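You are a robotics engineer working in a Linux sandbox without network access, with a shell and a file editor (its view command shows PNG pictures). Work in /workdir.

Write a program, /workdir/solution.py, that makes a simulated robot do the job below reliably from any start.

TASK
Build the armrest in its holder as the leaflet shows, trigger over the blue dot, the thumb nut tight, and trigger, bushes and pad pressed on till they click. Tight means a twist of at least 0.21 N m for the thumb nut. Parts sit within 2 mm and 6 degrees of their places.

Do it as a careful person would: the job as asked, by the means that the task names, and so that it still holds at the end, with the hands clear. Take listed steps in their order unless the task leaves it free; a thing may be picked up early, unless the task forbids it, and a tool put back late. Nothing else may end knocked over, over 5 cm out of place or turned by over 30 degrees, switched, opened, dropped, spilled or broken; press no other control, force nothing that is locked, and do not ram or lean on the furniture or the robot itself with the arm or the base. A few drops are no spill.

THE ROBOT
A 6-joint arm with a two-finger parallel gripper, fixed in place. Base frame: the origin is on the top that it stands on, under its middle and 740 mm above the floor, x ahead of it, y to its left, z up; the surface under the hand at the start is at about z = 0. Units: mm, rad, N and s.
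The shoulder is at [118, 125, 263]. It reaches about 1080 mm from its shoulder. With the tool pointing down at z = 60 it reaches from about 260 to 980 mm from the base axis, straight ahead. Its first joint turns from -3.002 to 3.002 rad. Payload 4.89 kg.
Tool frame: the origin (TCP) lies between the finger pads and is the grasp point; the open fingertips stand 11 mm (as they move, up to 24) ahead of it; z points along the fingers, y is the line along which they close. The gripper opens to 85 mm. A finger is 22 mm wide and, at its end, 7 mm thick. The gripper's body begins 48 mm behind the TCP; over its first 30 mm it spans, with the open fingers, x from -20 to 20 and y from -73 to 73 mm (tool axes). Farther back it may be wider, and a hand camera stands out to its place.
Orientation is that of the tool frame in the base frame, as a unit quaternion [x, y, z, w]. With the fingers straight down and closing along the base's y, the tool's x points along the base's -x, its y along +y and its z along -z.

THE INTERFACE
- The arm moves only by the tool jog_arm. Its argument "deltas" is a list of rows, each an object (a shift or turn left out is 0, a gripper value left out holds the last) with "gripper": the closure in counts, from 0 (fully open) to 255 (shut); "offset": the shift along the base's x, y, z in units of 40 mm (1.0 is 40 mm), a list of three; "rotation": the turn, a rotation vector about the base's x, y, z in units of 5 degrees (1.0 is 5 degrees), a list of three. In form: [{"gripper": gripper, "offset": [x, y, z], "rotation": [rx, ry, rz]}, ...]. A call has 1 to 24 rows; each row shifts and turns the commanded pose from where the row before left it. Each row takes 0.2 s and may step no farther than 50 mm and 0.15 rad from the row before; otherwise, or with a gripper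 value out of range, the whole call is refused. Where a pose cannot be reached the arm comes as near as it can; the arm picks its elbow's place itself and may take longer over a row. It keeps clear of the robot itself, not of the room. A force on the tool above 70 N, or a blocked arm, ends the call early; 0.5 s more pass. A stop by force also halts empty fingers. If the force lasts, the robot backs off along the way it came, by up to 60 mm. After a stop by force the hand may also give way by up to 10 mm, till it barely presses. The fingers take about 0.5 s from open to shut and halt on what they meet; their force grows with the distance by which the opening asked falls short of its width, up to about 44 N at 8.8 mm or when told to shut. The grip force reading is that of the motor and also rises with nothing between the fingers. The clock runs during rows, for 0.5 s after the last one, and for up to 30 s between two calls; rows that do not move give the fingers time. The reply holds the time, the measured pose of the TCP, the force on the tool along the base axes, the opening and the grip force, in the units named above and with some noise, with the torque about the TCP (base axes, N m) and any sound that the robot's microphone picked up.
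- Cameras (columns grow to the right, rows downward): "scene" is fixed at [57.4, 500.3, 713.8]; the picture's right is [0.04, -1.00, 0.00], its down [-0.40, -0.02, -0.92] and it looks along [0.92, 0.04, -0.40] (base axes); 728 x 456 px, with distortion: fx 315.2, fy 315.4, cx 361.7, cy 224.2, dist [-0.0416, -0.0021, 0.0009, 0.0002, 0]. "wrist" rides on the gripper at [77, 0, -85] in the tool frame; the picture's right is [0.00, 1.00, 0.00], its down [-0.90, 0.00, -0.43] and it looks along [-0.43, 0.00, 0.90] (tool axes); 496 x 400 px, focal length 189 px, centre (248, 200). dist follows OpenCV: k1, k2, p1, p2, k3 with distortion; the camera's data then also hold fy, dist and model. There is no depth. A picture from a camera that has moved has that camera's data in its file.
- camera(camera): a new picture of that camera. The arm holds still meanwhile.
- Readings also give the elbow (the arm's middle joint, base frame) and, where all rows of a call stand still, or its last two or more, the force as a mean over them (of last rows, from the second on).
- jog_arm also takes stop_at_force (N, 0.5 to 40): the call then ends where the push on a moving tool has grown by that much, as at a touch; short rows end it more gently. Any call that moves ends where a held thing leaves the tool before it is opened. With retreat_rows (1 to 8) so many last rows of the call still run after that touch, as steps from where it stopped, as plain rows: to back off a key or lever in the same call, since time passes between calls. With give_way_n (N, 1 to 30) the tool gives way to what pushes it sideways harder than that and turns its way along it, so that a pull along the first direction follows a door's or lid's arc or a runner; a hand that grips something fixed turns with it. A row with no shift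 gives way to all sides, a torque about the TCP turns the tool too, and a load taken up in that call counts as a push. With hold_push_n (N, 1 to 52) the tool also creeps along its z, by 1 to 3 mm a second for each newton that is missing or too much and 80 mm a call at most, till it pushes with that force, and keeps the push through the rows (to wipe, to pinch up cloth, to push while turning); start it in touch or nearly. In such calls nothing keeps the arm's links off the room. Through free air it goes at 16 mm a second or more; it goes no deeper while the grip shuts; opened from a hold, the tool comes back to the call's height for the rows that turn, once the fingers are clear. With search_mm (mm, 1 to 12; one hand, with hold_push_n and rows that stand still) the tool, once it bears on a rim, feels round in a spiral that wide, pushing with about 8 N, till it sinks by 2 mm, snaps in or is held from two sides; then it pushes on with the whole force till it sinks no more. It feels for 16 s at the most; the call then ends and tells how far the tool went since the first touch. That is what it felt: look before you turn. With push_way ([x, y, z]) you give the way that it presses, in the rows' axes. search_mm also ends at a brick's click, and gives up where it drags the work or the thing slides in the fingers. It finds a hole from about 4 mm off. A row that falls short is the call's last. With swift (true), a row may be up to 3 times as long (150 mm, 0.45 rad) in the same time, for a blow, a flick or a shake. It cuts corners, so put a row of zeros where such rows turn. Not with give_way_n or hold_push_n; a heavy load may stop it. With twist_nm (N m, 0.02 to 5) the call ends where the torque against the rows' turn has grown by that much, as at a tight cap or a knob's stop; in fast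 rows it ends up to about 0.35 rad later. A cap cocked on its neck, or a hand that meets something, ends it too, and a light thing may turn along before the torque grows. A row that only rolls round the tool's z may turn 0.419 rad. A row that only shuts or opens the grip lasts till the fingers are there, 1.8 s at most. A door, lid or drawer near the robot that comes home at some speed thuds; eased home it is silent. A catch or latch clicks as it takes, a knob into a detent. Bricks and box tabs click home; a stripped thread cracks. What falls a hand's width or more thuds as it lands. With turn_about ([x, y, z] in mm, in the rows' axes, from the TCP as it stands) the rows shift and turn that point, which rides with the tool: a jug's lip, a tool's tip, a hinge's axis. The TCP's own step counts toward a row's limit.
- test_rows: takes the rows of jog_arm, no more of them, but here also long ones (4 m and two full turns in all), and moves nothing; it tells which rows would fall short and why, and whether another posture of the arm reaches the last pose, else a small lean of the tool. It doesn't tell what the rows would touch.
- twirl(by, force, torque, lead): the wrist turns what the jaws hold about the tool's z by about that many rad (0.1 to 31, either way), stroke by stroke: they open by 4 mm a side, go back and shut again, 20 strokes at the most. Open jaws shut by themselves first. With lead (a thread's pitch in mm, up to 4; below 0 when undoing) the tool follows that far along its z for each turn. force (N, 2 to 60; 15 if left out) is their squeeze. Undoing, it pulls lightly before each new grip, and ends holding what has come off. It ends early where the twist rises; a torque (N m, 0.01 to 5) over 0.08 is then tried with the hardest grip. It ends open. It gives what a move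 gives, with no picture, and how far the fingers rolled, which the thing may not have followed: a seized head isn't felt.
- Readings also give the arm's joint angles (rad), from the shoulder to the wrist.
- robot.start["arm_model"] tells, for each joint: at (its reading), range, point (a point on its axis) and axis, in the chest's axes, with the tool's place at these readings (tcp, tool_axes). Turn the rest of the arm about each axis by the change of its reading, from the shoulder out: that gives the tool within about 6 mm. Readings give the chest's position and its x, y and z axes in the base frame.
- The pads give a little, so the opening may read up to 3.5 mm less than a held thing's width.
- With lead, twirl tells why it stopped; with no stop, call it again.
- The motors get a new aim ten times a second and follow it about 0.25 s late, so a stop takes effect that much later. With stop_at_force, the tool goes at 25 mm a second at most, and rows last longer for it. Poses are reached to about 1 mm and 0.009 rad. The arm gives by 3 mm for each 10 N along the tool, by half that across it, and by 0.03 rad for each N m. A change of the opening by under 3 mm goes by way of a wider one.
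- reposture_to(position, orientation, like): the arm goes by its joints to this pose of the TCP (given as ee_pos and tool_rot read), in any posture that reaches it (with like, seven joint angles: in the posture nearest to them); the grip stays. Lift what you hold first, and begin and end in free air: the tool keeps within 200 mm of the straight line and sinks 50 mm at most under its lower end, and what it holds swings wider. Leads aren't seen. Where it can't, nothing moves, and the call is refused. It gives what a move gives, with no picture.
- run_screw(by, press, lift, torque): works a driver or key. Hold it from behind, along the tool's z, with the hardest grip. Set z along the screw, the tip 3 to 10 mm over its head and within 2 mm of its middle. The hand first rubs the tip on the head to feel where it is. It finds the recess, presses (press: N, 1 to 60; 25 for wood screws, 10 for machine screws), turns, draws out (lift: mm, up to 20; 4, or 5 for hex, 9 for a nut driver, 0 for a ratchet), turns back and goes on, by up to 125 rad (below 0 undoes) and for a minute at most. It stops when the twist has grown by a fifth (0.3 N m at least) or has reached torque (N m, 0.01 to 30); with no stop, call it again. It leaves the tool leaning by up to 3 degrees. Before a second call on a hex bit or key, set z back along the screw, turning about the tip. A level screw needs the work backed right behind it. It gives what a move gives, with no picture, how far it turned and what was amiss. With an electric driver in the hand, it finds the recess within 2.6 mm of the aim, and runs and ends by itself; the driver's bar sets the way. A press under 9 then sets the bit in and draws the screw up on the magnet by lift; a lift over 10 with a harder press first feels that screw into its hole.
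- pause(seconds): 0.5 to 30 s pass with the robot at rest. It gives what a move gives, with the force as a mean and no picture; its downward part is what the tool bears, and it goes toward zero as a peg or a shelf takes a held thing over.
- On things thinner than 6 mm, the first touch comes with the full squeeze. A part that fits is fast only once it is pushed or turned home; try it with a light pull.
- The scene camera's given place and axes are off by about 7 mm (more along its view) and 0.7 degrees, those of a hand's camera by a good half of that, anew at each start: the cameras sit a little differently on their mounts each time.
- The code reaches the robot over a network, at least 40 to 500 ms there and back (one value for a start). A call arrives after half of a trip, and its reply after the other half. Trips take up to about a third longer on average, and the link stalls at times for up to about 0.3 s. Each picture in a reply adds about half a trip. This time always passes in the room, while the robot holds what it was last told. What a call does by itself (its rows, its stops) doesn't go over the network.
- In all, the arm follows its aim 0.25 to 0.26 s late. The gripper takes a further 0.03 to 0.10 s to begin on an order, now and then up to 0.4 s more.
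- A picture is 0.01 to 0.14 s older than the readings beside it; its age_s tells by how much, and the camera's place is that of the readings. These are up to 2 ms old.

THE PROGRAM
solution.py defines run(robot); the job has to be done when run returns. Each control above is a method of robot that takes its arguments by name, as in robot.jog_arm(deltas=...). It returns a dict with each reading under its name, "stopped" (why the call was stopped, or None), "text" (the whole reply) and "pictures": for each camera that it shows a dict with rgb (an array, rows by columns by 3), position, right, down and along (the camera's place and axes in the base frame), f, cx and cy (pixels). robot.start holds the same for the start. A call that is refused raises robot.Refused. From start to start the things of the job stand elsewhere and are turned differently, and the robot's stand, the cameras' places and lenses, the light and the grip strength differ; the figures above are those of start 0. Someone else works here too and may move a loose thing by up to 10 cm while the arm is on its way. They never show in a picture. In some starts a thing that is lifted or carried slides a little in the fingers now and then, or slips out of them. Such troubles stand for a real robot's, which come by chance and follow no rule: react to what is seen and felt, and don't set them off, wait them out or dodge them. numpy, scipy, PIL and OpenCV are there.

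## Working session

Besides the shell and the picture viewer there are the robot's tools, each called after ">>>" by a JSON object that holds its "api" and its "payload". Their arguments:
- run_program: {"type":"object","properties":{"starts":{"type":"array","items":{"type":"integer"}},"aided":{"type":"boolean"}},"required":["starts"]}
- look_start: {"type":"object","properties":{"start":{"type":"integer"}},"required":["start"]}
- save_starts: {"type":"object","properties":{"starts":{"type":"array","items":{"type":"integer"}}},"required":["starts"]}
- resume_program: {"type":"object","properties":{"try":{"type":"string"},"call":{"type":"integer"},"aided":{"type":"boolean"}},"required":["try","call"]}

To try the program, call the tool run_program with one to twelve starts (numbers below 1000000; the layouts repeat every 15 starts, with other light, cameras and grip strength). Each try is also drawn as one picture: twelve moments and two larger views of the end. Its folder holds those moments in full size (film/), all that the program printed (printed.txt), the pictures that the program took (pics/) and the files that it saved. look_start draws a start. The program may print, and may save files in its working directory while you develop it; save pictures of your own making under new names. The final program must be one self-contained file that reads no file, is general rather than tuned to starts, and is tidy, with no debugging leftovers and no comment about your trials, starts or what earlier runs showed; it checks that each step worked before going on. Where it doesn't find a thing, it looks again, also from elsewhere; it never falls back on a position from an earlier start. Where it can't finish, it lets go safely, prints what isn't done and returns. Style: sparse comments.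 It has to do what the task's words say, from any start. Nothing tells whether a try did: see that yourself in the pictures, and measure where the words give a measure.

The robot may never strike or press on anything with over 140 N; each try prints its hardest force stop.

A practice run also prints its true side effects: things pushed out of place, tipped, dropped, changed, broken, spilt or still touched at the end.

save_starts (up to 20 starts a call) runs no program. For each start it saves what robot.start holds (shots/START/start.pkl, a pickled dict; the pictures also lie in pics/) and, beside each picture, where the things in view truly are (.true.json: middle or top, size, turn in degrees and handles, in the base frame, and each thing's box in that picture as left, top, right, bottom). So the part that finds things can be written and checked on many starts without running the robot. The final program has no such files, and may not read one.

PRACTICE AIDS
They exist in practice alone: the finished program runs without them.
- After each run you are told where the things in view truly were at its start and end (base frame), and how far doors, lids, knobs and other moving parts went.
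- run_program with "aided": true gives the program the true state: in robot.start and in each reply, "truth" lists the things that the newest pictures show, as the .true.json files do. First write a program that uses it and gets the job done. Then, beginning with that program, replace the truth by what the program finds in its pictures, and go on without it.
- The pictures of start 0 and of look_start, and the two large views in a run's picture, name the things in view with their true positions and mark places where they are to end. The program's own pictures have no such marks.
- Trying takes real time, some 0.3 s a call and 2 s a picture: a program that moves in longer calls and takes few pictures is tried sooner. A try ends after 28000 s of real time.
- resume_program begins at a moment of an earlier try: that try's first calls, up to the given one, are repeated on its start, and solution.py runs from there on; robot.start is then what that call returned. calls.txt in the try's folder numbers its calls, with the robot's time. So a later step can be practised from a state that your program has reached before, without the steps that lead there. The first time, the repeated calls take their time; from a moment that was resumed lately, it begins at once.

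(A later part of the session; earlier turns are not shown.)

```bash
cd /workdir && cat src/d_vision.py; cat src/c_arm.py
```

```text
# ---------------------------------------------------------------- pictures and edge fitting

COLOURS = ["table", "wood", "brass", "orange", "blue", "black", "dark", "steel", "white"]


class Lens:
    """What has been learnt about the hand camera: its true place on the mount, and its colours."""

    def __init__(self):
        self.correction = np.eye(4)
        self.table_tint = None


def relative_tints(rgb, free, lens):
    """Greenness, warmth and brightness of each pixel on a log scale, less those of the green table."""
    red, green, blue = np.moveaxis(np.log(rgb + 4), -1, 0)
    tints = np.stack([green - (red + blue) / 2, red - blue, (red + green + blue) / 3], -1)
    some = tints[::2, ::2][free[::2, ::2]]
    some = some[(some[:, 0] > 0.075) & (np.abs(some[:, 1]) < 0.3) & (some[:, 2] > 4.2)]
    tint = lens.table_tint
    if tint is None:
        counts, greens, warms = np.histogram2d(some[:, 0], some[:, 1], (20, 30), [(0.07, 0.27), (-0.3, 0.3)])
        i, j = np.unravel_index(ndimage.gaussian_filter(counts, 1).argmax(), counts.shape)
        tint = np.array([greens[i] + 0.005, warms[j] + 0.01, 5.1])
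    alike = some[(np.abs(some[:, :2] - tint[:2]) < [0.03, 0.07]).all(1)]
    if len(alike) > 1500:
        tint = lens.table_tint = np.append(np.median(alike[:, :2], 0), np.percentile(alike[:, 2], 65))
    return (tints - tint).astype(np.float32)


def colours_of(tints):
    """Each pixel's index in COLOURS."""
    green, warm, bright = np.moveaxis(tints, -1, 0)
    yellow = green - 0.2 * warm
    tests = {"blue": (warm < -0.3) & (bright > -1.6), "black": bright < -1.6,
             "brass": (warm > 0.15) & (green > 0.02) & (yellow > -0.085), "orange": (warm > 0.6) & (yellow < -0.225),
             "wood": warm > 0.24, "dark": (bright < -0.75) & (green < -0.04), "table": green > -0.04,
             "white": (bright > 0.1) & (warm > 0.035), "steel": True}
    return np.select(list(tests.values()), [COLOURS.index(name) for name in tests]).astype(np.uint8)


def is_table(tints):
    green, warm, bright = np.moveaxis(tints, -1, 0)
    return (np.abs(green) < 0.04) & (np.abs(warm) < 0.11) & (bright > -0.7) & (bright < 0.45)


class View:
    def __init__(self, picture, lens, width):
        self.rgb, self.f, self.lens = picture["rgb"], picture["f"], lens
        self.centre = np.array([picture["cx"], picture["cy"]]) - 0.5
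        self.size = np.array(self.rgb.shape[1::-1])
        axes = np.column_stack([picture["right"], picture["down"], picture["along"]])
        self.stated = pose(picture["position"], Rotation.from_matrix(axes).as_matrix())
        self.distortion = picture.get("dist")
        self.smooth = cv2.GaussianBlur(self.rgb.astype(np.float32), (0, 0), 0.6)
        self.hand = np.zeros(self.rgb.shape[:2], np.uint8)
        if width is not None:
            self.cover_hand(width)
        tints = relative_tints(self.smooth, self.hand == 0, lens)
        self.colours, self.green = colours_of(tints), is_table(tints)
        self.dim, self.warm = tints[..., 2] < -0.6, tints[..., 1] > 0.4

    @property
    def camera(self):
        return self.stated @ self.lens.correction

    @property
    def eye(self):
        return self.camera[:3, 3]

    @property
    def tool(self):
        return self.stated @ inverse(CAMERA_MOUNT)

    def cover_hand(self, width):
        for corners in hand_outlines(width):
            pixels = np.clip(self.project(apply(self.tool, corners)), -2000, 2000)
            cv2.fillConvexPoly(self.hand, cv2.convexHull(np.round(pixels).astype(np.int32)), 1)
        calibrated = self.lens.correction[:3, 3].any()
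        self.hand = cv2.dilate(self.hand, np.ones((5, 5) if calibrated else (21, 21), np.uint8))

    def project(self, points):
        local = apply(inverse(self.camera), points)
        flat = np.where(local[..., 2:] > 5, local[..., :2] / np.maximum(local[..., 2:], 5), 50.0)
        if self.distortion is not None:
            r2 = np.minimum(np.sum(flat * flat, -1, keepdims=True), 3)
            flat = flat * (1 + self.distortion[0] * r2 + self.distortion[1] * r2 * r2)
        return self.centre + self.f * flat

    def shows(self, pixels, margin=3):
        inside = ((pixels > margin) & (pixels < self.size - 1 - margin)).all(-1)
        at = np.where(inside[..., None], pixels + 0.5, 0).astype(int)
        return inside & (self.hand[at[..., 1], at[..., 0]] == 0)


def sample(image, pixels):
    grid = pixels.reshape(-1, pixels.shape[-2], 2).astype(np.float32)
    values = cv2.remap(image, grid, None, cv2.INTER_LINEAR, borderMode=cv2.BORDER_REPLICATE)
    return values.reshape(pixels.shape[:-1] + image.shape[2:])


def in_front(thing, view, others):
    """Those of the other things that may hide some of this one."""
    eye, ray = view.eye, thing.middle - view.eye
    found = []
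    for other in others:
        t = np.clip((other.middle - eye) @ ray / (ray @ ray), 0, 1)
        if other is not thing and norm(eye + t * ray - other.middle) < other.shape.radius + thing.shape.radius:
            found.append(other)
    return found


def edge_points(thing, view, others):
    """The thing's edge points that the picture should show: index, place and whether on an outline."""
    eye = view.eye
    index, outline = thing.shape.visible_edges(apply(inverse(thing.pose), eye))
    points = apply(thing.pose, thing.shape.points[index])
    seen = view.shows(view.project(points))
    for other in in_front(thing, view, others) if seen.any() else []:
        seen[seen] = ~other.hides(points[seen], eye)
    return index[seen], points[seen], outline[seen]


def find_edges(thing, view, points, index, reach):
    """Looks across each model edge for an edge in the picture: its place, normal and strength."""
    pixels = view.project(points)
    along = unit(view.project(points + 0.5 * thing.shape.tangents[index] @ thing.pose[:3, :3].T) - pixels)
    across = along[:, ::-1] * [1, -1]
    steps = np.arange(-reach - 1, reach + 1.01, 0.5)
    line = pixels[:, None] + steps[:, None] * across[:, None]
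    profile = sum(sample(view.smooth, line + k * along[:, None]) for k in (-1, 0, 1)) / 3
    slope = norm(profile[:, 2:] - profile[:, :-2]) / np.sqrt(profile.mean((1, 2)) + 10)[:, None]
    before, middle, after, steps = slope[:, :-2], slope[:, 1:-1], slope[:, 2:], steps[2:-2]
    merit = np.minimum(middle, 2.5) * np.exp(-0.5 * (steps / (0.6 * reach)) ** 2)
    merit *= (middle >= after) & (middle > before)
    best = np.arange(len(pixels)), merit.argmax(1)
    a, b, c = before[best], middle[best], after[best]
    offset = steps[best[1]] + np.clip(0.25 * (a - c) / np.minimum(a - 2 * b + c, -1e-6), -0.25, 0.25)
    return pixels + offset[:, None] * across, across, np.clip(b / 1.3 - 0.2, 0, 1) * (merit[best] > 0)


class Match:
    """Edges of one thing as found in one picture."""

    def __init__(self, thing, view, others, reach):
        self.thing, self.view = thing, view
        self.index, points, self.outline = edge_points(thing, view, others)
        self.count = len(points)
        if self.count:
            self.pixels, self.normals, self.strength = find_edges(thing, view, points, self.index, reach)
            self.share = thing.shape.weights[self.index]

    def misfit(self):
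        """Pixel errors, and their slopes by a move of the thing and by one of the camera."""
        points, camera = apply(self.thing.pose, self.thing.shape.points[self.index]), self.view.camera
        local = apply(inverse(camera), points)
        errors = np.sum((self.pixels - self.view.project(points)) * self.normals, 1)
        depth = np.maximum(local[:, 2:], 5)
        pull = np.column_stack([self.normals, -np.sum(self.normals * local[:, :2] / depth, 1)]) * self.view.f / depth
        world = pull @ camera[:3, :3].T
        return (errors, np.hstack([world, np.cross(points - self.thing.middle, world)]),
                -np.hstack([pull, np.cross(local, pull)]))


def stiffness(shifts, turns, axes=np.eye(3)):
    """How firmly a fit keeps to its first guess, from spreads in mm and degrees about these axes."""
    K = np.zeros((6, 6))
    K[:3, :3] = axes @ np.diag(1 / np.square(shifts)) @ axes.T
    K[3:, 3:] = axes @ np.diag(1 / np.square(np.array(turns) * DEG)) @ axes.T
    return K


FREE = stiffness([10, 10, 10], [15, 15, 15])
UNTILTED = stiffness([10, 10, 10], [0.01, 0.01, 15])
LEVEL = stiffness([10, 10, 0.01], [0.01, 0.01, 15])
FLOORS = np.array([0, HOLDER_PLATE_TOP, BOARD_TOP, PEG_TOP])


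def fit(things, views, reaches, prior=FREE, others=(), lens=None):
    """Moves the things till their edges lie on those of the pictures; given a lens, the camera too."""
    first = [(thing.middle, thing.pose[:3, :3]) for thing in things]
    size = 6 * len(things) + 6
    for reach in reaches:
        matches = [[Match(thing, view, others, reach) for view in views] for thing in things]
        for _ in range(2):
            H, g = np.zeros((size, size)), np.zeros(size)
            H[-6:, -6:] = stiffness([2, 2, 2], [0.3, 0.3, 0.3]) * (1 if lens else 1e12)
            for i, thing in enumerate(things):
                own = np.r_[6 * i:6 * i + 6]
                both = np.r_[own, size - 6:size]
                H[np.ix_(own, own)] += prior
                g[own] -= prior @ np.r_[thing.middle - first[i][0], turn_of(thing.pose[:3, :3] @ first[i][1].T)]
                for match in (m for m in matches[i] if m.count):
                    errors, by_thing, by_camera = match.misfit()
                    J = np.hstack([by_thing, by_camera])
                    weights = match.strength * match.share / (1 + (errors / (0.25 * reach)) ** 2)
                    H[np.ix_(both, both)] += J.T @ (J * weights[:, None])
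                    g[both] += J.T @ (errors * weights)
            step = np.linalg.solve(H, g).reshape(-1, 6)
            for thing, change in zip(things, step):
                thing.pose = shifted(turned(thing.pose, change[3:], thing.middle), change[:3])
            if lens:
                lens.correction = lens.correction @ pose(step[-1, :3], turn(step[-1, 3:]))


def edge_tally(thing, views, others):
    """How many of the thing's edge points the pictures bear out, and how many they should show."""
    found = total = 0.0
    for match in (Match(thing, view, others, 2.5) for view in views):
        if match.count:
            found += np.sum(match.share * match.strength * np.exp(-0.5 * (match.misfit()[0] / 0.7) ** 2))
            total += match.share.sum()
    return found, total


def edge_support(thing, views, others):
    found, total = edge_tally(thing, views, others)
    return found / (total + 8)


def likeliest(thing, poses, views, others):
    """Gives the thing that one of the poses which accounts for the most edges."""
    surplus = []
    for thing.pose in poses:
        found, total = edge_tally(thing, views, others)
        surplus.append(found - 0.3 * total)
    thing.pose = poses[np.argmax(surplus)]


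def laid_flat(kind, T):
    """The nearest pose in which a thing could lie on a level floor, and the height of that floor."""
    twin, rest = max(itertools.product(kind.twins, kind.rests),
                     key=lambda pair: round((T @ pair[0])[2, :3] @ pair[1][2, :3], 6))
    T = T @ twin
    if kind.symmetry == 0 and abs(rest[2, 2]) < 0.99:
        T = T @ pose(R=turn(Z * (np.arctan2(T[2, 1], T[2, 0]) - np.arctan2(rest[2, 1], rest[2, 0]))))
    T = turned(T, turn_of(turn_between(T[:3, :3] @ rest[2, :3], Z)), apply(T, kind.shape.middle))
    return T, T[2, 3] - rest[2, 3]


def fit_lying(thing, views, reaches, others, doubt=0.04):
    """Fits a loose thing and returns the support. It is taken to lie flat unless a tilt fits clearly better."""
    first, kind = thing.pose, thing.kind
    fit([thing], views, reaches, FREE, others)
    found = [(edge_support(thing, views, others) - doubt, thing.pose)]
    for T in (thing.pose, first):
        thing.pose = laid_flat(kind, T)[0]
        fit([thing], views, reaches[-3:], UNTILTED, others)
        gaps = FLOORS - laid_flat(kind, thing.pose)[1]
        if np.abs(gaps).min() < 3:
            thing.pose = shifted(thing.pose, Z * gaps[np.abs(gaps).argmin()])
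            fit([thing], views, reaches[-1:], LEVEL, others)
        found.append((edge_support(thing, views, others), thing.pose))
        if found[-1][0] > max(0.5, found[0][0]):
            break
    support, thing.pose = max(found, key=lambda entry: entry[0])
    return support


# ---------------------------------------------------------------- the arm and its hand

SHOULDER = np.array([60.0, 0.0, 263.0])
UPPER_ARM, FOREARM, SIDE_STEP, WRIST_LINK, HAND_LENGTH = 425.0, 392.0, 134.0, 100.0, 242.0
JOINT_LOW = np.array([-2.3, -1.2, 0.13, -0.9, 0.35, -2.95])
JOINT_HIGH = np.array([2.3, 1.9, 2.84, 4.4, 2.79, 2.95])
DOWN = np.diag([-1.0, 1.0, -1.0])
CAMERA_MOUNT = pose([77, 0, -85], turn(Z * 90 * DEG) @ turn(-X * 25.5 * DEG))
OPENINGS = ([0, 60, 120, 170, 200, 215, 235, 255], [85.0, 65.2, 45.0, 27.9, 18.0, 13.1, 6.2, 0.0])
WIDE = 85.0


def spin(axis, angles):
    """Rotation matrices about one base axis, for an array of angles."""
    i, j = (axis + 1) % 3, (axis + 2) % 3
    R = np.zeros(np.shape(angles) + (3, 3))
    R[..., axis, axis] = 1
    R[..., i, i] = R[..., j, j] = np.cos(angles)
    R[..., j, i] = np.sin(angles)
    R[..., i, j] = -np.sin(angles)
    return R


def joints_for(T):
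    """Joint angles for one or many tool poses, elbow up; NaN where out of reach."""
    R = T[..., :3, :3]
    w = T[..., :3, 3] - HAND_LENGTH * R[..., 2] - SHOULDER
    with np.errstate(invalid="ignore"):
        reach = np.sqrt(w[..., 0] ** 2 + w[..., 1] ** 2 - SIDE_STEP ** 2)
        pan = np.arctan2(w[..., 1], w[..., 0]) - np.arctan2(SIDE_STEP, reach)
        M = spin(2, -pan) @ R
        sway = np.arcsin(np.clip(-M[..., 1, 2], -1, 1))
        pitch = np.arctan2(-M[..., 0, 2], -M[..., 2, 2])
        N = np.swapaxes(spin(1, pitch) @ spin(0, -sway) @ DOWN, -1, -2) @ M
        u, v = reach - WRIST_LINK * np.cos(pitch), w[..., 2] + WRIST_LINK * np.sin(pitch)
    elbow = np.arccos(np.clip((u * u + v * v - UPPER_ARM ** 2 - FOREARM ** 2) / (2 * UPPER_ARM * FOREARM), -1, 1))
    lift = np.arctan2(u, v) - np.arctan2(FOREARM * np.sin(elbow), UPPER_ARM + FOREARM * np.cos(elbow))
    return np.stack([pan, lift, elbow, lift + elbow - pitch, sway + np.pi / 2,
                     np.arctan2(N[..., 1, 0], N[..., 0, 0])], -1)


def allowed(q):
    pitch = q[..., 1] + q[..., 2] - q[..., 3]
    return ((q > JOINT_LOW) & (q < JOINT_HIGH)).all(-1) & (pitch > -1.6) & (pitch < 1.0)


def arm_chain(q):
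    """The tool pose and the elbow, forearm end, wrist corner and wrist centre, for joint angles."""
    pan, lift, bend, wrist, sway, roll = np.moveaxis(q, -1, 0)
    pitch, zero = lift + bend - wrist, np.zeros_like(pan)
    elbow = UPPER_ARM * np.stack([np.sin(lift), zero, np.cos(lift)], -1)
    end = elbow + FOREARM * np.stack([np.sin(lift + bend), zero, np.cos(lift + bend)], -1)
    corner = end + SIDE_STEP * Y
    centre = corner + WRIST_LINK * np.stack([np.cos(pitch), zero, -np.sin(pitch)], -1)
    base = spin(2, pan)
    places = np.stack([elbow, end, corner, centre], -2) @ np.swapaxes(base, -1, -2) + SHOULDER
    T = np.zeros(pan.shape + (4, 4))
    T[..., :3, :3] = base @ spin(1, pitch) @ spin(0, np.pi / 2 - sway) @ DOWN @ spin(2, roll)
    T[..., :3, 3] = places[..., 3, :] + HAND_LENGTH * T[..., :3, 2]
    T[..., 3, 3] = 1
    return T, places


def arm_balls(q):
    """Balls that cover the forearm and the wrist."""
    elbow, end, corner, centre = np.moveaxis(arm_chain(q)[1], -2, 0)
    centres = [elbow + (end - elbow) * t for t in np.linspace(0, 1, 9)]
    centres += [end + (corner - end) * t for t in (-0.15, 0.35, 0.7, 1.0)]
    centres += [corner + (centre - corner) * t for t in (-0.2, 0.5)] + [elbow + corner - end]
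    return np.stack(centres, -2), np.array([66] + [50] * 8 + [52, 48, 48, 52] + [50, 48, 70], float)


def fingertip(width):
    """How far the fingertips stand ahead of the TCP."""
    return np.sqrt(57.5 ** 2 - (width / 2 - 5.7) ** 2) - 33.4


def finger_joints(width):
    """The inner knuckle, the outer knuckle and the driver's end of one finger, as (y, z)."""
    tip = fingertip(width)
    swing = np.arctan2(tip + 33.4, width / 2 - 5.7) - np.arctan2(44, 37)
    driver = [30.6 + 31.5 * np.cos(swing) + 3.7 * np.sin(swing), -83.5 + 31.5 * np.sin(swing) - 3.7 * np.cos(swing)]
    return np.array([[width / 2 + 7.5, tip - 44.5], [width / 2 + 25.5, tip - 51], driver])


@functools.lru_cache(64)
def hand_balls(width):
    """Balls that cover the hand, in the tool frame, and a flag for those of the pads."""
    half, tip = width / 2, fingertip(width)
    inner, outer, driver = finger_joints(width)
    pad = [(x, half + y, tip, 0) for x in (-11, -5.5, 0, 5.5, 11) for y in (0, 7.5)]
    pad += [(x, half + 3.75, tip - z, 3.75) for x in (-7.4, -2.5, 2.5, 7.4) for z in (3.75, 9, 15, 21, 27, 34)]
    finger = [(x, half + y, tip - z, 4) for x in (-3.7, 3.7) for y, z in [(7.5, 8), (9, 15), (10, 23), (10.5, 32)]]
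    for t in np.linspace(0, 1, 5):
        finger += [(x * (8 + 4.5 * min(1, 3 * t)), *(inner + t * ([13.2, -77.5] - inner)), 7) for x in (-1, 0, 1)]
        finger += [(x, *(outer + t * (driver - outer)), 7.5) for x in (-6.5, 6.5)]
    finger += [(0, *((inner + outer) / 2), 8), (0, *((driver + [30.6, -83.5]) / 2), 12)]
    body = [(x, y, -57, 9) for x in (-8, 8) for y in (-12, 0, 12)] + [(0, y, -76, 24) for y in (-14, 14)]
    body += [(0, 0, z, 41) for z in (-112, -135)] + [(0, 0, z, 44) for z in (-165, -195, -225, -255)]
    body += [(83, 0, -95, 27), (55, 0, -112, 11)] + [(-41, y, z, 17) for y in (-14, 14) for z in (-86, -112)]
    one_side = np.array(pad + finger)
    balls = np.vstack([one_side, one_side * [1, -1, 1, 1], body])
    is_pad = np.arange(len(one_side)) < len(pad)
    return balls[:, :3], balls[:, 3], np.concatenate([is_pad, is_pad, np.zeros(len(body), bool)])


def hand_outlines(width):
    """Corner sets of the convex pieces of the hand that its camera sees."""
    half, tip = width / 2, fingertip(width)
    inner, outer, driver = finger_joints(width)

    def link(ends):
        return np.array([[s * x, y, z] for (cy, cz), x in ends for y, z in circle(6, cy, cz, 8) for s in (-1, 1)])

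    pieces = [np.array(list(itertools.product((-11, 11), (half, half + 7.5), (tip - 37.5, tip)))),
              np.array([[x, half + y, tip - z] for x in (-7.5, 7.5) for y, z in [(7, 2), (11, 2), (15, 25), (7, 42)]]),
              link([(inner, 14), (inner + 0.25 * ([13.2, -77.5] - inner), 19.5), ((13.2, -77.5), 19.5)]),
              link([(outer, 13.5), (driver, 13.5)]), link([(inner, 8), (outer, 8), (driver, 8)])]
    body = np.array([[12, -18, -48], [12, 18, -48], [12, -32, -62], [12, 32, -62], [30, -35, -85], [30, 35, -85]])
    return pieces + [p * [1, -1, 1] for p in pieces] + [body]


def counts_for(width):
    return int(round(np.interp(width, OPENINGS[1][::-1], OPENINGS[0][::-1])))


class Setback(Exception):
    """A step did not go as planned."""


class Arm:
    """Moves the robot and keeps its newest readings, in the frame of the hand camera's data."""

    def __init__(self, robot):
        self.robot = robot
        self.counts = 0
        self.offsets = []
        self.offset = np.zeros(3)
        self.clicks = 0
        self.note(robot.start)

    def note(self, reply):
        self.reply = reply
        self.tool = pose(reply["ee_pos"] + self.offset, Rotation.from_quat(reply["tool_rot"]).as_matrix())
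        self.force, self.torque = np.array(reply.get("mean force", reply["ft_force"])), np.array(reply["torque"])
        self.width = reply["width"]
        self.stopped = reply["stopped"] or ("out of reach" if "out of reach" in reply["text"] else None)

    def call(self, control, **arguments):
        try:
            reply = getattr(self.robot, control)(**arguments)
        except self.robot.Refused as refusal:
            raise Setback(f"{control} was refused: {refusal}") from refusal
        heard = reply["text"].partition("heard:")[2].partition("\n")[0]
        self.clicks += heard.count("snap") + heard.count("click")
        return reply

    @property
    def place(self):
        return self.tool[:3, 3]

    @property
    def joints(self):
        return joints_for(self.tool)

    def picture(self):
        picture = self.call("camera", camera="wrist")["pictures"]["wrist"]
        stated = np.array(picture["position"]) - self.tool[:3, :3] @ CAMERA_MOUNT[:3, 3]
        self.offsets.append(stated - self.reply["ee_pos"])
        self.offset = np.median(self.offsets, 0)
        self.tool[:3, 3] = self.reply["ee_pos"] + self.offset
        return picture

    def row(self, shift=(0, 0, 0), rotation=(0, 0, 0)):
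        return {"gripper": self.counts, "offset": [float(v) / 40 for v in shift],
                "rotation": [float(v) / (5 * DEG) for v in rotation]}

    def rows_through(self, poses, step=45.0, angle=0.14):
        rows = []
        for a, b in zip([self.tool] + list(poses), poses):
            shift, rotation = b[:3, 3] - a[:3, 3], turn_of(b[:3, :3] @ a[:3, :3].T)
            count = int(np.ceil(max(norm(shift) / step, norm(rotation) / angle, 1e-3)))
            rows += [self.row(shift / count, rotation / count)] * count
        return rows

    def run(self, rows, **options):
        """Runs the rows and tells whether all of them ran."""
        for i in range(0, len(rows), 24):
            self.note(self.call("jog_arm", deltas=rows[i:i + 24], **options))
            if self.stopped:
                return False
        return True

    def move(self, goal, step=45.0, rest=0, **options):
        return self.run(self.rows_through([goal], step) + [self.row()] * rest, **options)

    def shift(self, offset, step=45.0, rest=0, **options):
        return self.move(shifted(self.tool, offset), step, rest, **options)

    def rest(self, rows=3, **options):
        return self.run([self.row()] * rows, **options)

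    def settle(self, goal):
        """Creeps up to a pose. Each move ends a little at random, so later steps are damped more."""
        for gain in (1.0, 0.5, 0.35):
            shift, rotation = goal[:3, 3] - self.place, turn_of(goal[:3, :3] @ self.tool[:3, :3].T)
            gain = 1.0 if norm(shift) > 2.5 else gain
            self.move(turned(shifted(self.tool, gain * shift), gain * rotation, self.place + gain * shift), 10, gain == 1)

    def relax(self):
        """Gives way till nothing presses on the tool."""
        for _ in range(3):
            push = np.where(np.abs(self.force) > [1.5, 1.5, 2.5], self.force, 0) * [0.15, 0.15, 0.33]
            push[2] = max(push[2], 0)
            if not push.any():
                break
            self.run([self.row(push), self.row(), self.row()])

    def twirl(self, **options):
        self.note(self.call("twirl", **options))
        self.counts = counts_for(self.width)

    def open_to(self, width):
        self.counts = counts_for(width)
        self.rest(1)
```

```bash
cd /workdir && cat src/e_find.py
```

```text
# ---------------------------------------------------------------- finding things

def seen_at(view, image, points):
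    """A picture's values where it shows these points, and whether it shows them."""
    pixels = view.project(points)
    shown = view.shows(pixels)
    at = np.where(shown[..., None], pixels + 0.5, 0).astype(int)
    return image[at[..., 1], at[..., 0]], shown


class Table:
    """The rectangle of the green table top, as far as the pictures show it."""

    def __init__(self, views):
        x, y = np.meshgrid(np.arange(-600, 1800, 8.0), np.arange(-1500, 1500, 8.0))
        points, votes = np.dstack([x, y, 0 * x]), np.zeros(x.shape)
        for view in views:
            solid = ndimage.binary_opening(view.green, np.ones((5, 5)))
            values, shown = seen_at(view, solid, points)
            votes += shown * (values - 0.45)
        green = ndimage.binary_opening(votes > 0, iterations=2)
        labels, count = ndimage.label(ndimage.binary_closing(green, iterations=3))
        sizes = np.bincount(labels[green], minlength=count + 1)[1:]
        if not count or sizes.max() < 500:
            raise Setback("the table is not in sight")
        keep = np.isin(labels, 1 + np.flatnonzero(sizes > 0.15 * sizes.max()))
        centre, size, angle = cv2.minAreaRect(points[keep][:, :2].astype(np.float32))
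        self.pose, self.half = pose([*centre, 0], turn(Z * angle * DEG)), np.array(size) / 2

    def inset(self, points):
        """How far inside the table's outline each point lies."""
        return (self.half - np.abs(apply(inverse(self.pose), points)[..., :2])).min(-1)

    def grid(self, spacing):
        xs, ys = (np.arange(-int(h / spacing), int(h / spacing) + 1) * spacing for h in self.half)
        return apply(self.pose, at_height(np.array(list(itertools.product(xs, ys))), 0))

    def walls(self, views):
        """Planes beyond those edges of the table where no floor shows and the robot does not stand."""
        planes = []
        for axis, side in itertools.product((0, 1), (1, -1)):
            out, along = side * self.pose[:3, axis], self.pose[:3, 1 - axis]
            edge = self.pose[:3, 3] + out * self.half[axis]
            strip = np.array([edge + out * d + along * t * self.half[1 - axis]
                              for d in (90, 130, 170) for t in np.linspace(-0.9, 0.9, 30)])
            dim = np.concatenate([values[shown] for values, shown in (seen_at(v, v.dim, strip) for v in views)])
            floor = len(dim) > 20 and dim.mean() > 0.4
            if not floor and (edge - SHOULDER) @ out > 200:
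                planes.append([*-out, edge @ out + 15])
        return np.array(planes).reshape(-1, 4)


LIKELY, SURE = 0.45, 0.72

# Things whose outline and colour don't tell which way round they stand.
TWO_WAY = [HOLDER, PARTS_BOARD, SLEEVE_BOARD]

# How far a pixel of each of COLOURS speaks for a thing of some material.
LIKENESS = {
    "wood": [-1, 1, 0, 0.5, 0, 0, 0, -0.2, -0.2],
    "brass": [-0.4, -0.15, 1, -0.6, -0.6, -0.1, -0.2, -0.1, 0],
    "orange": [-1, -0.5, -1, 1, -1, -0.3, -0.5, -1, -1],
    "blue": [-1, -1, -1, -1, 1, -0.3, -0.5, -0.3, -1],
    "black": [-1, -1, -1, -1, -0.5, 1, 1, -0.2, -1],
    "steel": [-1, -0.7, -0.3, -0.3, -0.3, -0.2, 0.3, 1, 0.7],
    "white": [-1, -0.7, -1, -1, -1, -1, -1, 0.2, 1],
    "tin": [-1, -1, -1, -1, 1, 0, 0.3, 1, 1],
    "paper": [-1, -0.5, 0, 0, 0, 0.5, 0.8, 1, 1],
}


def silhouette(view, thing):
    mask = np.zeros(view.hand.shape, np.uint8)
    for solid in thing.shape.solids:
        corners = apply(thing.pose, solid.corners)
        between = (corners[:, None] + np.linspace(0, 1, 9)[:, None, None, None] * (corners - corners[:, None]))
        points = between.reshape(-1, 3) if solid.radius > 100 else corners
        points = points[(points - view.eye) @ view.camera[:3, 2] > 20]
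        if len(points):
            cv2.fillConvexPoly(mask, cv2.convexHull(np.round(view.project(points)).astype(np.int32)), 1)
    return cv2.dilate(mask, np.ones((3, 3), np.uint8)) > 0


def off_table(view, table):
    """The pixels whose rays miss the table."""
    u, v = np.meshgrid(*(np.arange(0, n, 4) + 1.5 - c for n, c in zip(view.size, view.centre)))
    rays = np.dstack([u, v, np.full(u.shape, view.f)]) @ view.camera[:3, :3].T
    ground = view.eye + rays * view.eye[2] / np.maximum(-rays[..., 2:], 1e-3)
    return np.kron(table.inset(ground) < 22, np.ones((4, 4), bool))[:view.size[1], :view.size[0]]


class Evidence:
    """What some pictures say for a thing of one colour, leaving out the given pixels."""

    def __init__(self, colour, views, masks):
        self.layers = []
        for view, mask in zip(views, masks):
            values = np.array(LIKENESS[colour], np.float32)[view.colours]
            values = cv2.GaussianBlur(np.where(mask, np.minimum(values, 0) * (view.colours == 0), values), (0, 0), 0.7)
            shown = (view.hand == 0).astype(np.float32)
            lens = np.array([[view.f, 0, view.centre[0]], [0, view.f, view.centre[1]], [0, 0, 1]])
            self.layers.append((lens @ inverse(view.camera)[:3], cv2.merge([values * shown, shown])))

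    def at(self, points):
        """A value from -1 to 1 for each point, with near pictures counting most."""
        count = points.size // 3
        flat = np.resize(points.astype(np.float32), (count // 256 + 1, 256, 3))
        total = np.zeros(flat.shape[:2] + (2,), np.float32)
        for matrix, image in self.layers:
            u, v, depth = cv2.split(cv2.transform(flat, matrix))
            scale = 1 / np.maximum(depth, 20)
            share = np.minimum(1.5, 300 * scale) * (depth > 20)
            total += cv2.remap(image, u * scale, v * scale, cv2.INTER_LINEAR) * cv2.merge([share, share])
        return (total[..., 0] / (total[..., 1] + 0.4)).ravel()[:count].reshape(points.shape[:-1])


class Probe:
    """Points of a thing that must show its colour, and for some kinds points round it that must not."""

    def __init__(self, kind, T, count=45):
        thing = Thing(kind, T)
        low, high = thing.corners.min(0), thing.corners.max(0)
        steps = np.clip(np.sqrt(count * (high - low)[:2] / (high - low)[1::-1]).round(), 3, 20).astype(int)
        places = np.array(list(itertools.product(*[a + (b - a) * (np.arange(n) + 0.5) / n
                                                   for a, b, n in zip(low, high, steps)])))
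        places = places + 0.7 * (places - (low + high)[:2] / 2) / steps
        bottom, top = thing.span(places)
        hit = top > bottom
        mirrors = kind.colour in ("steel", "wood", "paper")
        shares = [1.0] if mirrors else [0.2, 0.5] if kind is PLUNGER else [0.15, 1.0]
        inside = apply(inverse(T), np.vstack([np.column_stack([places[hit], (1 - k) * bottom[hit] + k * top[hit]])
                                              for k in shares]))
        around = np.zeros((0, 3))
        if kind in (RING, WASHER):
            inside = inside[norm(inside[:, :2]) > 4.5]
            around = at_height(circle(kind.shape.high[0] + 5, count=12), kind.shape.middle[2])
        if kind is LEAFLET:
            around = np.array([[x, -108, 0] for x in range(-200, 201, 40)]
                              + [[x, y, 1.7 * (y + 96)] for x in (-225, 225) for y in (-96, -85, -74, -63)])
        share = 0.7 if len(around) else 1.0
        self.points = np.vstack([inside, around])
        self.weights = np.r_[np.full(len(inside), share / len(inside)), np.full(len(around), share - 1) / len(around)]

    def score(self, evidence, places, R):
        return evidence.at(places[:, None] + self.points @ np.swapaxes(R, -1, -2)) @ self.weights


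def floors(room, kind, spots):
    """The spots at each height at which a thing of this kind might lie."""
    if kind not in PARTS:
        return spots
    tops = np.max([0 * spots[:, 2]] + [thing.span(spots)[1] for thing in room.things if thing.built_in], 0)
    on_armrest = (spots + tops[:, None] * Z)[tops > 0]
    return np.concatenate([spots + Z * lift for lift in (0, BOARD_TOP, PEG_TOP)] + [on_armrest])


def rough_poses(kind, evidence, room, centre, radius):
    """Poses from a lattice that suit the colours best, as (score, pose, probe)."""
    found, table = [], room.table
    alike = kind.reversible or kind in TWO_FACED
    for rest in (rest for rest in kind.rests if not alike or rest[2, 2] > -0.99):
        probe, extent = Probe(kind, rest), np.ptp(apply(rest, kind.shape.corners), axis=0)
        spots = table.grid(np.clip(0.25 * extent[:2].min(), 4, 30))
        near = (norm(spots[:, :2] - centre[:2]) < radius) & ((norm(spots) < 1300) | (kind not in PARTS))
        spots = floors(room, kind, spots[near])
        lying = apply(rest, probe.points)
        values = evidence.at(spots + Z * np.median(lying[norm(lying[:, :2]) < 0.4 * extent[:2].max(), 2]))
        if kind in (RING, WASHER):
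            spots = spots[values > -0.6]
            values = np.concatenate([probe.score(evidence, some + rest[:3, 3], rest[:3, :3])
                                     for some in np.array_split(spots, 1 + len(spots) // 5000)])
        best = np.argsort(-values)[:250 if extent.max() < 60 else 500]
        spots = spots[best[values[best] > -0.1]]
        upright = abs(rest[2, 2]) > 0.99
        half = (kind.symmetry == 2 or kind in TWO_WAY) and upright or alike and abs(rest[2, 2]) < 0.01
        yaws = range(0, 180 if half else 360, 10 if extent.max() > 60 else 30) if kind.symmetry or not upright else [0]
        for yaw in yaws if len(spots) else []:
            T = pose(R=table.pose[:3, :3] @ turn(Z * yaw * DEG)) @ rest
            scores = probe.score(evidence, spots + T[:3, 3], T[:3, :3])
            if kind is LEAFLET:
                scores -= table.inset(spots[:, None] + apply(T, kind.shape.corners)).min(1) < -30
            found += [(scores[k], shifted(T, spots[k]), probe) for k in np.argsort(-scores)[:25]]
    return sorted(found, key=lambda entry: -entry[0])


def slanted_poses(kind, evidence, near):
    """The same at any slant round one place, for a part that lies across other things."""
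    shape, rng, size, margin = kind.shape, np.random.default_rng(0), 81, 25
    step, cells = shape.radius / 18, np.moveaxis(np.indices([size] * 3), 0, -1)
    grid = near + step * (cells - size // 2)
    values = np.where(grid[..., 2] > -step, evidence.at(grid), -1).astype(np.float32)
    points = rng.uniform(shape.low, shape.high, (3000, 3))
    points = points[shape.contains(points)][:90]
    core, strides, inner = points.mean(0), np.array([size * size, size, 1]), np.s_[margin:-margin:2]
    spots = cells[inner, inner, inner].reshape(-1, 3) @ strides
    spots = spots[np.argsort(-ndimage.gaussian_filter(values, 2.5).ravel()[spots])[:150]]
    found = []
    for R in Rotation.from_quat(rng.standard_normal((3000 if kind.symmetry else 300, 4))).as_matrix():
        offsets = np.round((points - core) @ R.T / step).clip(-margin, margin).astype(int) @ strides
        scores = values.ravel()[spots[:, None] + offsets].mean(1)
        found.append((scores.max(), pose(grid.reshape(-1, 3)[spots[scores.argmax()]] - R @ core, R)))
    return [(score, T, Probe(kind, T)) for score, T in sorted(found, key=lambda entry: -entry[0])[:60]]


def polish(kind, T, probe, evidence, slanted):
    """Nudges a pose to where the colours fit best. Of parts that rest on a floor, only low ones are taken to tilt."""
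    rng, middle, extent = np.random.default_rng(0), probe.points.mean(0), np.ptp(apply(T, kind.shape.corners), axis=0)
    reach, loose = np.clip(0.1 * kind.shape.radius, 2, 14), kind in PARTS
    tilt = 8 * DEG * (slanted or loose and extent[2] < 1.4 * extent[:2].min())
    mean, sigma, centre = np.zeros(6), np.array([reach, reach, 4 * loose, tilt, tilt, 7 * DEG]), apply(T, middle)
    for _ in range(7):
        steps = mean + sigma * rng.standard_normal((90, 6))
        turns = Rotation.from_rotvec(steps[:, 3:]).as_matrix() @ T[:3, :3]
        scores = probe.score(evidence, centre + steps[:, :3] - turns @ middle, turns)
        elite = steps[np.argsort(0.05 * norm(steps[:, 3:5]) - scores)[:12]]
        mean, sigma = elite.mean(0), 0.3 * sigma + 0.8 * elite.std(0)
    return shifted(turned(T, mean[3:], centre), mean[:3])


def best_views(views, thing, count):
    worth = [view.shows(view.project(thing.corners)).mean() / norm(view.eye - thing.middle) for view in views]
    return [views[k] for k in np.argsort(worth)[::-1][:count] if worth[k] > 0]


def reaches_for(thing, views):
    """How far to look for edges in each round of a fit, in pixels."""
    scale = np.mean([view.f / norm(view.eye - thing.middle) for view in views] or [0])
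    first = np.clip(scale * (40 if thing.kind is LEAFLET else 10 if thing.shape.radius > 80 else 4), 3, 12)
    return tuple(np.round(2 * np.geomspace(first, 2, 3 + (first > 5))) / 2)


def ball_vote(thing, views, others):
    """From -1 to 1: whether a plunger's ends show as they should, the ball grey and the other end brass."""
    votes, weights = [0], [1e-6]
    for view, (z, side) in itertools.product(views, [(12.8, 1), (0, -1)]):
        points = apply(thing.pose, at_height(circle(1.3, count=8), z))
        (warm, shown), ray = seen_at(view, view.warm, points), view.eye - points[0]
        hidden = any(other.hides(points, view.eye).any() for other in in_front(thing, view, others))
        if shown.all() and not hidden and side * thing.up @ unit(ray) > 0.15:
            votes.append(side * (1 - 2 * warm.mean()))
            weights.append(side * thing.up @ unit(ray) / (ray @ ray))
    return np.average(votes, weights=weights)


class Finder:
    """Searches some pictures for one thing after another."""

    def __init__(self, views, room, ignore=()):
        self.views, self.room, self.known = views, room, []
        self.beyond = [off_table(view, room.table) for view in views]
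        self.taken = [np.zeros_like(mask) for mask in self.beyond]
        self.boards = [np.zeros_like(mask) for mask in self.beyond]
        self.evidence = functools.lru_cache(1)(self.gather)
        for thing in [room.stand] + room.things:
            if thing not in ignore:
                self.explain(thing)

    def explain(self, thing):
        """Marks the pixels that a known thing accounts for."""
        self.known.append(thing)
        alike = (np.array(LIKENESS[thing.kind.colour]) > 0) | (thing.kind in BYSTANDERS + [STAND])
        for view, mask in zip(self.views, self.boards if thing.kind in BOARDS else self.taken):
            mask |= silhouette(view, thing) & alike[view.colours]
        self.evidence.cache_clear()

    def gather(self, colour):
        grey = colour in ("black", "steel", "white", "tin")
        return Evidence(colour, self.views, [taken | beyond & grey | board & (colour == "wood") for taken, beyond, board
                                             in zip(self.taken, self.beyond, self.boards)])

    def unlikely(self, thing):
        """A penalty for a thing that floats, or is sunk into something."""
        points = apply(thing.pose, thing.shape.points)
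        gap = np.min([points[:, 2]] + [other.distance(points) for other in self.known])
        return np.clip(0.03 * (abs(gap) - 4), 0, 0.3) * (thing.kind in PARTS)

    def judge(self, kind, T):
        """Fits a thing to the edges, from a first guess, and returns it with its merit."""
        thing = Thing(kind, T)
        near = best_views(self.views, thing, 6)
        reaches = reaches_for(thing, near)
        if kind in PARTS:
            support = fit_lying(thing, near, reaches, self.known)
        else:
            fit([thing], near, reaches, LEVEL, self.known)
            support = edge_support(thing, near, self.known)
        over = Thing(kind, thing.pose @ kind.flip)
        if kind in SLABS + [PLUNGER] and support > 0.25:
            other = fit_lying(over, near, reaches[-2:], self.known)
            lead = ball_vote(over, near, self.known) - ball_vote(thing, near, self.known) if kind is PLUNGER else 0
            likeliest(thing, [thing.pose, over.pose] if abs(lead) < 0.7 else [(over if lead > 0 else thing).pose], near,
                      self.known)
            support = max(support, other)
        if kind in TWO_FACED and over.up[2] > 0.5:
            thing = over
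        T = thing.pose
        colour = Probe(kind, T).score(self.evidence(kind.colour), T[None, :3, 3], T[:3, :3])[0]
        if kind is WASHER and any(other.kind in (PLATE, HOLDER) and other.distance(thing.corners).min() < 3
                                  for other in self.known):
            colour = max(colour, 0.5)
        return thing, 0.5 * colour + support + 0.08 * (thing.up[2] > 0.9) - self.unlikely(thing)

    def best_of(self, kind, rough, tries, slanted=False):
        found, tried = [(None, 0.0)], []
        for score, T, probe in rough:
            middle = apply(T, kind.shape.middle)
            if len(tried) >= tries or score < rough[0][0] - 0.45:
                break
            if any(norm(middle - other) < 0.5 * kind.shape.radius and angle_between(T[2, :3], R[2]) < 0.3
                   and (kind.symmetry == 0 or angle_between(T[0, :3], R[0]) < 0.6) for other, R in tried):
                continue
            tried.append((middle, T[:3, :3]))
            T = polish(kind, T, probe, self.evidence(kind.colour), slanted)
            found += [self.judge(kind, guess) for guess in ([T, T @ HALF_TURN] if kind in TWO_WAY else [T])]
        return max(found, key=lambda entry: entry[1])

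    def search(self, kind, centre=np.zeros(3), radius=np.inf, tries=6):
        """The thing of this kind that the pictures bear out best, if any, and its merit."""
        evidence = self.evidence(kind.colour)
        found = [self.best_of(kind, rough_poses(kind, evidence, self.room, centre, radius), tries)]
        thing, merit = found[0]
        if kind in PARTS and 0.2 < merit < SURE + 0.1:
            found.append(self.shaken(*self.best_of(kind, slanted_poses(kind, evidence, thing.middle), 10, True)))
        return max(found, key=lambda entry: entry[1])

    def shaken(self, thing, merit):
        """Fits again from random places near the best one so far, since a fit may catch on the wrong edges."""
        rng = np.random.default_rng(0)
        for _ in range(16):
            if not 0.35 < merit < SURE + 0.15:
                break
            shift, rotation = rng.normal(0, [[0.04 * thing.shape.radius], [6 * DEG]], (2, 3))
            trial = Thing(thing.kind, shifted(turned(thing.pose, rotation, thing.middle), shift))
            near = best_views(self.views, trial, 4)
            fit([trial], near, [1.5 * reaches_for(trial, near)[0]] * 2, FREE, self.known)
            thing, merit = max((thing, merit), self.judge(thing.kind, trial.pose), key=lambda entry: entry[1])
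        return thing, merit
```

```bash
cd /workdir && cat src/f_plan.py
```

```text
# ---------------------------------------------------------------- planning paths and views

def spread(poses, points):
    """The points as they stand at each of the poses."""
    return points @ np.swapaxes(poses[..., :3, :3], -1, -2) + poses[..., None, :3, 3]


def skin(shape, spacing=7.0):
    """Points all over a shape."""
    points = [shape.points[::max(1, len(shape.points) // 120)]]
    for solid in shape.solids:
        low, high = solid.corners.min(0), solid.corners.max(0)
        grid = np.array(list(itertools.product(*[np.linspace(a + 0.01, b - 0.01, 2 + int((b - a) / spacing))
                                                 for a, b in zip(low, high)])))
        points.append(grid[(solid.distance(grid) <= 0) & (solid.distance(grid) > -spacing / 2)])
    return np.vstack(points)


SKINS = {kind: skin(kind.shape) for kind in PARTS}
SLIDE, HOVER = 12.0, 25.0


def backed(tools, distance):
    return tools @ pose(-Z * distance)


def line_distance(points, a, b):
    t = np.clip(np.sum((points - a) * (b - a), -1) / np.sum((b - a) ** 2, -1), 0, 1)
    return norm(points - a - t[..., None] * (b - a))


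def clear_of_itself(tools, q, width):
    """Whether the hand and the forearm keep as far from the robot's own body as it demands."""
    elbow, end, corner, _ = np.moveaxis(arm_chain(q)[1], -2, 0)[:, :, None]
    centres, radii, _ = hand_balls(width)
    some = (radii > 10) | (np.arange(len(radii)) % 7 == 0)
    hand, radii, on_camera = spread(tools, centres[some]), radii[some], centres[some, 0] > 50
    arm, thickness = (balls[..., 3:15, :] if balls.ndim > 1 else balls[3:15] for balls in arm_balls(q))
    foot, (plate, pole) = SHOULDER * [1, 1, 0.4], STAND.shape.solids
    spare = [line_distance(arm, foot, SHOULDER) - thickness - 113,
             line_distance(hand, foot, SHOULDER) - radii - 98,
             line_distance(hand, SHOULDER + corner - end, elbow + corner - end) - radii - np.where(on_camera, 88, 98),
             (line_distance(hand, elbow, end) - radii - 92)[:, on_camera],
             plate.distance(hand) - radii - 12, plate.distance(arm) - thickness - 27,
             pole.distance(arm) - thickness - 20]
    return np.hstack(spare).min(1) > 0


class Room:
    """Everything that the robot knows to be around it."""

    def __init__(self):
        self.stand = Thing(STAND, np.eye(4))
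        self.things = []
        self.walls = np.zeros((0, 4))
        self.table = None
        self.unknown_below = 0.0

    def all(self, kind):
        return [thing for thing in self.things if thing.kind is kind]

    def one(self, kind):
        return next(iter(self.all(kind)), None)

    def loose(self, kinds=PARTS):
        return [thing for thing in self.things if thing.kind in kinds and not thing.built_in]

    def changed(self, without=(), adding=()):
        room = copy.copy(self)
        room.things = [thing for thing in self.things if thing not in without] + list(adding)
        return room

    def gaps(self, points, radii, ignore=(), within=25.0):
        """For balls in the base frame, each one's gap to the table, the walls and the things."""
        flat, radii = points.reshape(-1, 3), np.broadcast_to(radii, points.shape[:-1]).ravel()
        reach = within + radii.max()
        distance = np.minimum(flat[:, 2] - self.unknown_below, reach)
        for wall in self.walls:
            distance = np.minimum(distance, flat @ wall[:3] + wall[3])
        low, high = flat.min(0) - reach, flat.max(0) + reach
        for thing in self.things + [self.stand]:
            corners = thing.corners
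            if thing not in ignore and (corners.max(0) > low).all() and (corners.min(0) < high).all():
                margin = 8.0 if thing.kind in BYSTANDERS else 0.0
                distance = np.minimum(distance, thing.distance(flat, reach + margin) - margin)
        return np.minimum(distance - radii, within).reshape(points.shape[:-1])

    def hand_gap(self, tools, width, ignore=(), within=25.0, excused=False):
        """The least gap of the hand and arm at each tool pose; far below zero if out of range and not excused."""
        q = joints_for(tools)
        result = np.full(len(tools), -100.0)
        ok = allowed(q)
        ok[ok] = clear_of_itself(tools[ok], q[ok], width)
        ok |= excused & np.isfinite(q).all(1)
        if ok.any():
            centres, radii, _ = hand_balls(width)
            big = radii > 10
            result[ok] = np.minimum.reduce([
                self.gaps(spread(tools[ok], centres[~big]), radii[~big], ignore, within).min(1),
                self.gaps(spread(tools[ok], centres[big]), radii[big], ignore, within + 3).min(1) - 3,
                self.gaps(*arm_balls(q[ok]), ignore, within + 5).min(1) - 5])
        return result

    def gap(self, tools, width, load=None, within=25.0, excused=False):
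        """The same with a held part, given as (thing, its pose in the tool frame), which may slide down."""
        if load is None:
            return self.hand_gap(tools, width, (), within, excused)
        thing, held = load
        points = spread(tools @ held, SKINS[thing.kind])
        part = self.gaps(np.hstack([points, points - SLIDE * Z]), 0.0, [thing], within).min(1)
        return np.minimum(part, self.hand_gap(tools, width, [thing], within, excused))


def joint_line(a, b):
    """Tool poses on the straight line between two sets of joint angles, a row apart."""
    tools = arm_chain(a + np.linspace(0, 1, 12)[:, None] * (b - a))[0]
    swing = max(norm(turn_of(q[:3, :3] @ p[:3, :3].T)) for p, q in zip(tools, tools[1:]))
    count = int(np.ceil(11 * max(norm(np.diff(tools[:, :3, 3], axis=0)).max() / 44, swing / 0.135, 0.01)))
    return arm_chain(a + np.linspace(0, 1, 3 * count + 1)[1:, None] * (b - a))[0]


def raised(tool, height):
    """Joint angles that put the tool at this height, drawn in toward the base as far as needed."""
    inward = -unit((tool[:3, 3] - SHOULDER) * [1, 1, 0])
    for back in (0, 15, 40, 80, 140, -30, -80):
        q = joints_for(shifted(tool, Z * max(0, height - tool[2, 3]) + inward * back))
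        if allowed(q):
            return q
    return None


def side_steps(room, tool, width, load):
    """If something overhangs the hand at this pose, the best places beside it from which it can rise."""
    above = np.array([shifted(tool, Z * z) for z in range(0, 170, 12)])
    above = above[allowed(joints_for(above))]
    if len(above) < 3 or room.gap(above[2:], width, load).min() > 7:
        return []
    found = []
    for around, length in itertools.product(range(0, 360, 45), (25, 60, 110)):
        step = turn(Z * around * DEG) @ X * length
        way = np.array([shifted(tool, t * step) for t in (0.25, 0.5, 0.75)] + list(shifted(above, step)))
        found.append((room.gap(way, width, load, 14.0).min() - length / 40, shifted(tool, step)))
    return [place for _, place in sorted(found, key=lambda entry: -entry[0])[:2]]


def routes_between(start, goal, outs, backs):
    """Lists of joint angles to pass through, the simplest first. Outs and backs are poses near the ends."""
    yield []
    high = max(start[2, 3], goal[2, 3])
    for out, back in itertools.product(outs, backs):
        before, after = [joints_for(out)] * (out is not start), [joints_for(back)] * (back is not goal)
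        for height in [high, high + 30, high + 70, max(high + 110, 250), 330, 420]:
            first, last = raised(out, height), raised(back, height)
            ways = [[first], [last], [first, last]]
            if first is not None and last is not None:
                ways += [[first, np.r_[first[:5], last[5]], last], [first, np.r_[last[:5], first[5]], last]]
            for way in ways:
                if all(q is not None and allowed(q) for q in before + way + after):
                    yield before + way + after
    middle = (joints_for(start) + joints_for(goal)) / 2
    for height, veer in itertools.product((high + 60, 330), (0, -0.4, 0.4)):
        way = [raised(outs[0], height), np.array([middle[0] + veer, 0.1, 1.9, 2, np.pi / 2, middle[5]]),
               raised(backs[0], height)]
        if all(q is not None for q in way):
            yield [joints_for(outs[0])] * (outs[0] is not start) + way + [joints_for(backs[0])] * (backs[0] is not goal)


def plan_path(room, start, goal, width, load=None):
    """Tool poses that lead from start to goal clear of everything, or None."""
    a, b = joints_for(start), joints_for(goal)
    ends = room.gap(np.array([start, goal]), width, load, 14.0, True) - 1.5
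    if not allowed(b) or ends.min() < -100:
        return None
    outs, backs = (side_steps(room, end, width, load) + [end, backed(end, 90)] for end in (start, goal))
    for margin in (14.0, 6.0, 2.0):
        for route in routes_between(start, goal, outs, backs):
            stops = [a] + route + [b]
            legs = [joint_line(p, q) for p, q in zip(stops, stops[1:]) if p is a or norm(p - q) > 1e-4]
            tools = np.concatenate(legs)
            away = norm(tools[:, None, :3, 3] - [start[:3, 3], goal[:3, 3]])
            need, near = (ends + margin / 70 * away).min(1).clip(None, margin), away.min(1) < [20, 60][not allowed(a)]
            if all((room.gap(tools[k::3], width, load, 16.0, near[k::3]) >= need[k::3]).all() for k in (1, 0, 2)):
                return [tool for leg in legs for tool in [*leg[2::3], leg[-1]]][:-1]
    return None


def camera_at(eye, target, upward, lift=0.0):
    """The tool pose that aims the camera at a point, which then shows above the picture's middle."""
    along = unit(target - eye)
    right = unit(np.cross(along, upward))
    axes = turn(-right * lift) @ np.column_stack([right, np.cross(along, right), along])
    return pose(eye, axes) @ inverse(CAMERA_MOUNT)


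def plan_views(room, tool, target, distance, count, width=WIDE, taken=()):
    """Tool poses for pictures of a point from well-spread directions, in the order to take them."""
    tools, rays, costs = [], [], []
    for height, around, extra in itertools.product((80, 62, 48, 35), range(0, 360, 30), (0, 45, 110, 200)):
        out = turn(Z * around * DEG) @ X
        ray = np.cos(height * DEG) * out + np.sin(height * DEG) * Z
        for roll in (0, 70, -70):
            tools.append(camera_at(target + ray * (distance + extra), target, turn(Z * roll * DEG) @ out, 8 * DEG))
            rays.append(ray)
            costs.append(extra / 60 + abs(height - 62) / 50 + abs(roll) / 300)
    tools, rays, costs = np.array(tools), np.array(rays), np.array(costs)
    ok = np.flatnonzero(allowed(joints_for(tools)))
    ok = ok[room.hand_gap(tools[ok], width, within=14.0) > 12] if len(ok) else ok
    tools, rays, costs = tools[ok], rays[ok], costs[ok]
    sight = target + rays[:, None] * np.arange(20, 150, 8.0)[:, None]
    for thing in room.things if len(ok) else []:
        if thing.distance(target[None])[0] > 6:
            costs += 2.0 * (thing.distance(sight.reshape(-1, 3), 10.0).reshape(len(rays), -1).min(1) < 6)
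    chosen, taken, q, joints = [], list(taken), joints_for(tool), joints_for(tools)
    for _ in range(count if len(ok) else 0):
        apart = np.min([angle_between(rays, ray) for ray in taken] + [np.full(len(rays), 50 * DEG)], 0)
        best = np.argmin(costs + 0.25 * np.abs(joints - q).max(1) - apart / (12 * DEG))
        chosen.append(tools[best])
        taken.append(rays[best])
        q = joints[best]
    return chosen


def plan_survey(room, tool, points, height, farthest, count, width, inset=-50.0):
    """Tool poses for up to so many pictures that between them show each point from several sides."""
    lattice = room.table.grid(110.0)
    tools = []
    for place, pitch, roll in itertools.product(lattice, (-20, 10, 40), range(-150, 151, 60)):
        heading = turn(Z * np.arctan2(place[1], place[0] - SHOULDER[0]))
        R = heading @ turn(-Y * pitch * DEG) @ turn(Z * roll * DEG) @ DOWN
        tools.append(pose(place + Z * height - R @ CAMERA_MOUNT[:3, 3], R))
    tools = np.array(tools)
    tools = tools[allowed(joints_for(tools))]
    tools = tools[(room.table.inset(backed(tools, HAND_LENGTH)[:, :3, 3]) > inset)
                  & (room.table.inset(tools[:, :3, 3]) > inset)]
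    tools = tools[room.hand_gap(tools, width, within=16.0) > 15]
    cameras, joints = tools @ CAMERA_MOUNT, joints_for(tools)
    rays = points - cameras[:, None, :3, 3]
    x, y, z = np.moveaxis(rays @ cameras[:, :3, :3], -1, 0)
    worth = (np.abs(x) < 1.2 * z) * (y > -0.95 * z) * (y < 0.3 * z) * np.clip(3 - 3 * norm(rays) / farthest, 0, 1)
    rays, need, chosen, q = unit(rays), np.ones(len(points)), [], joints_for(tool)
    for _ in range(count if len(tools) else 0):
        gain = worth @ need
        best = np.argmax(gain / (1 + 0.1 * np.abs(joints - q).max(1)))
        if gain[best] < 0.012 * len(points):
            break
        chosen.append(best)
        need, q = need * (1 - 0.7 * worth[best]), joints[best]
        alike = np.clip(1 - np.arccos(np.clip(np.sum(rays * rays[best], -1), -1, 1)) / (30 * DEG), 0, 1)
        worth = worth * (1 - alike * worth[best])
    ordered, q = [], joints_for(tool)
    while chosen:
        nearest = min(chosen, key=lambda k: np.abs((joints[k] - q) * [3, 3, 3, 1, 1, 1]).max())
        chosen.remove(nearest)
        ordered.append(tools[nearest])
        q = joints[nearest]
    return ordered
```

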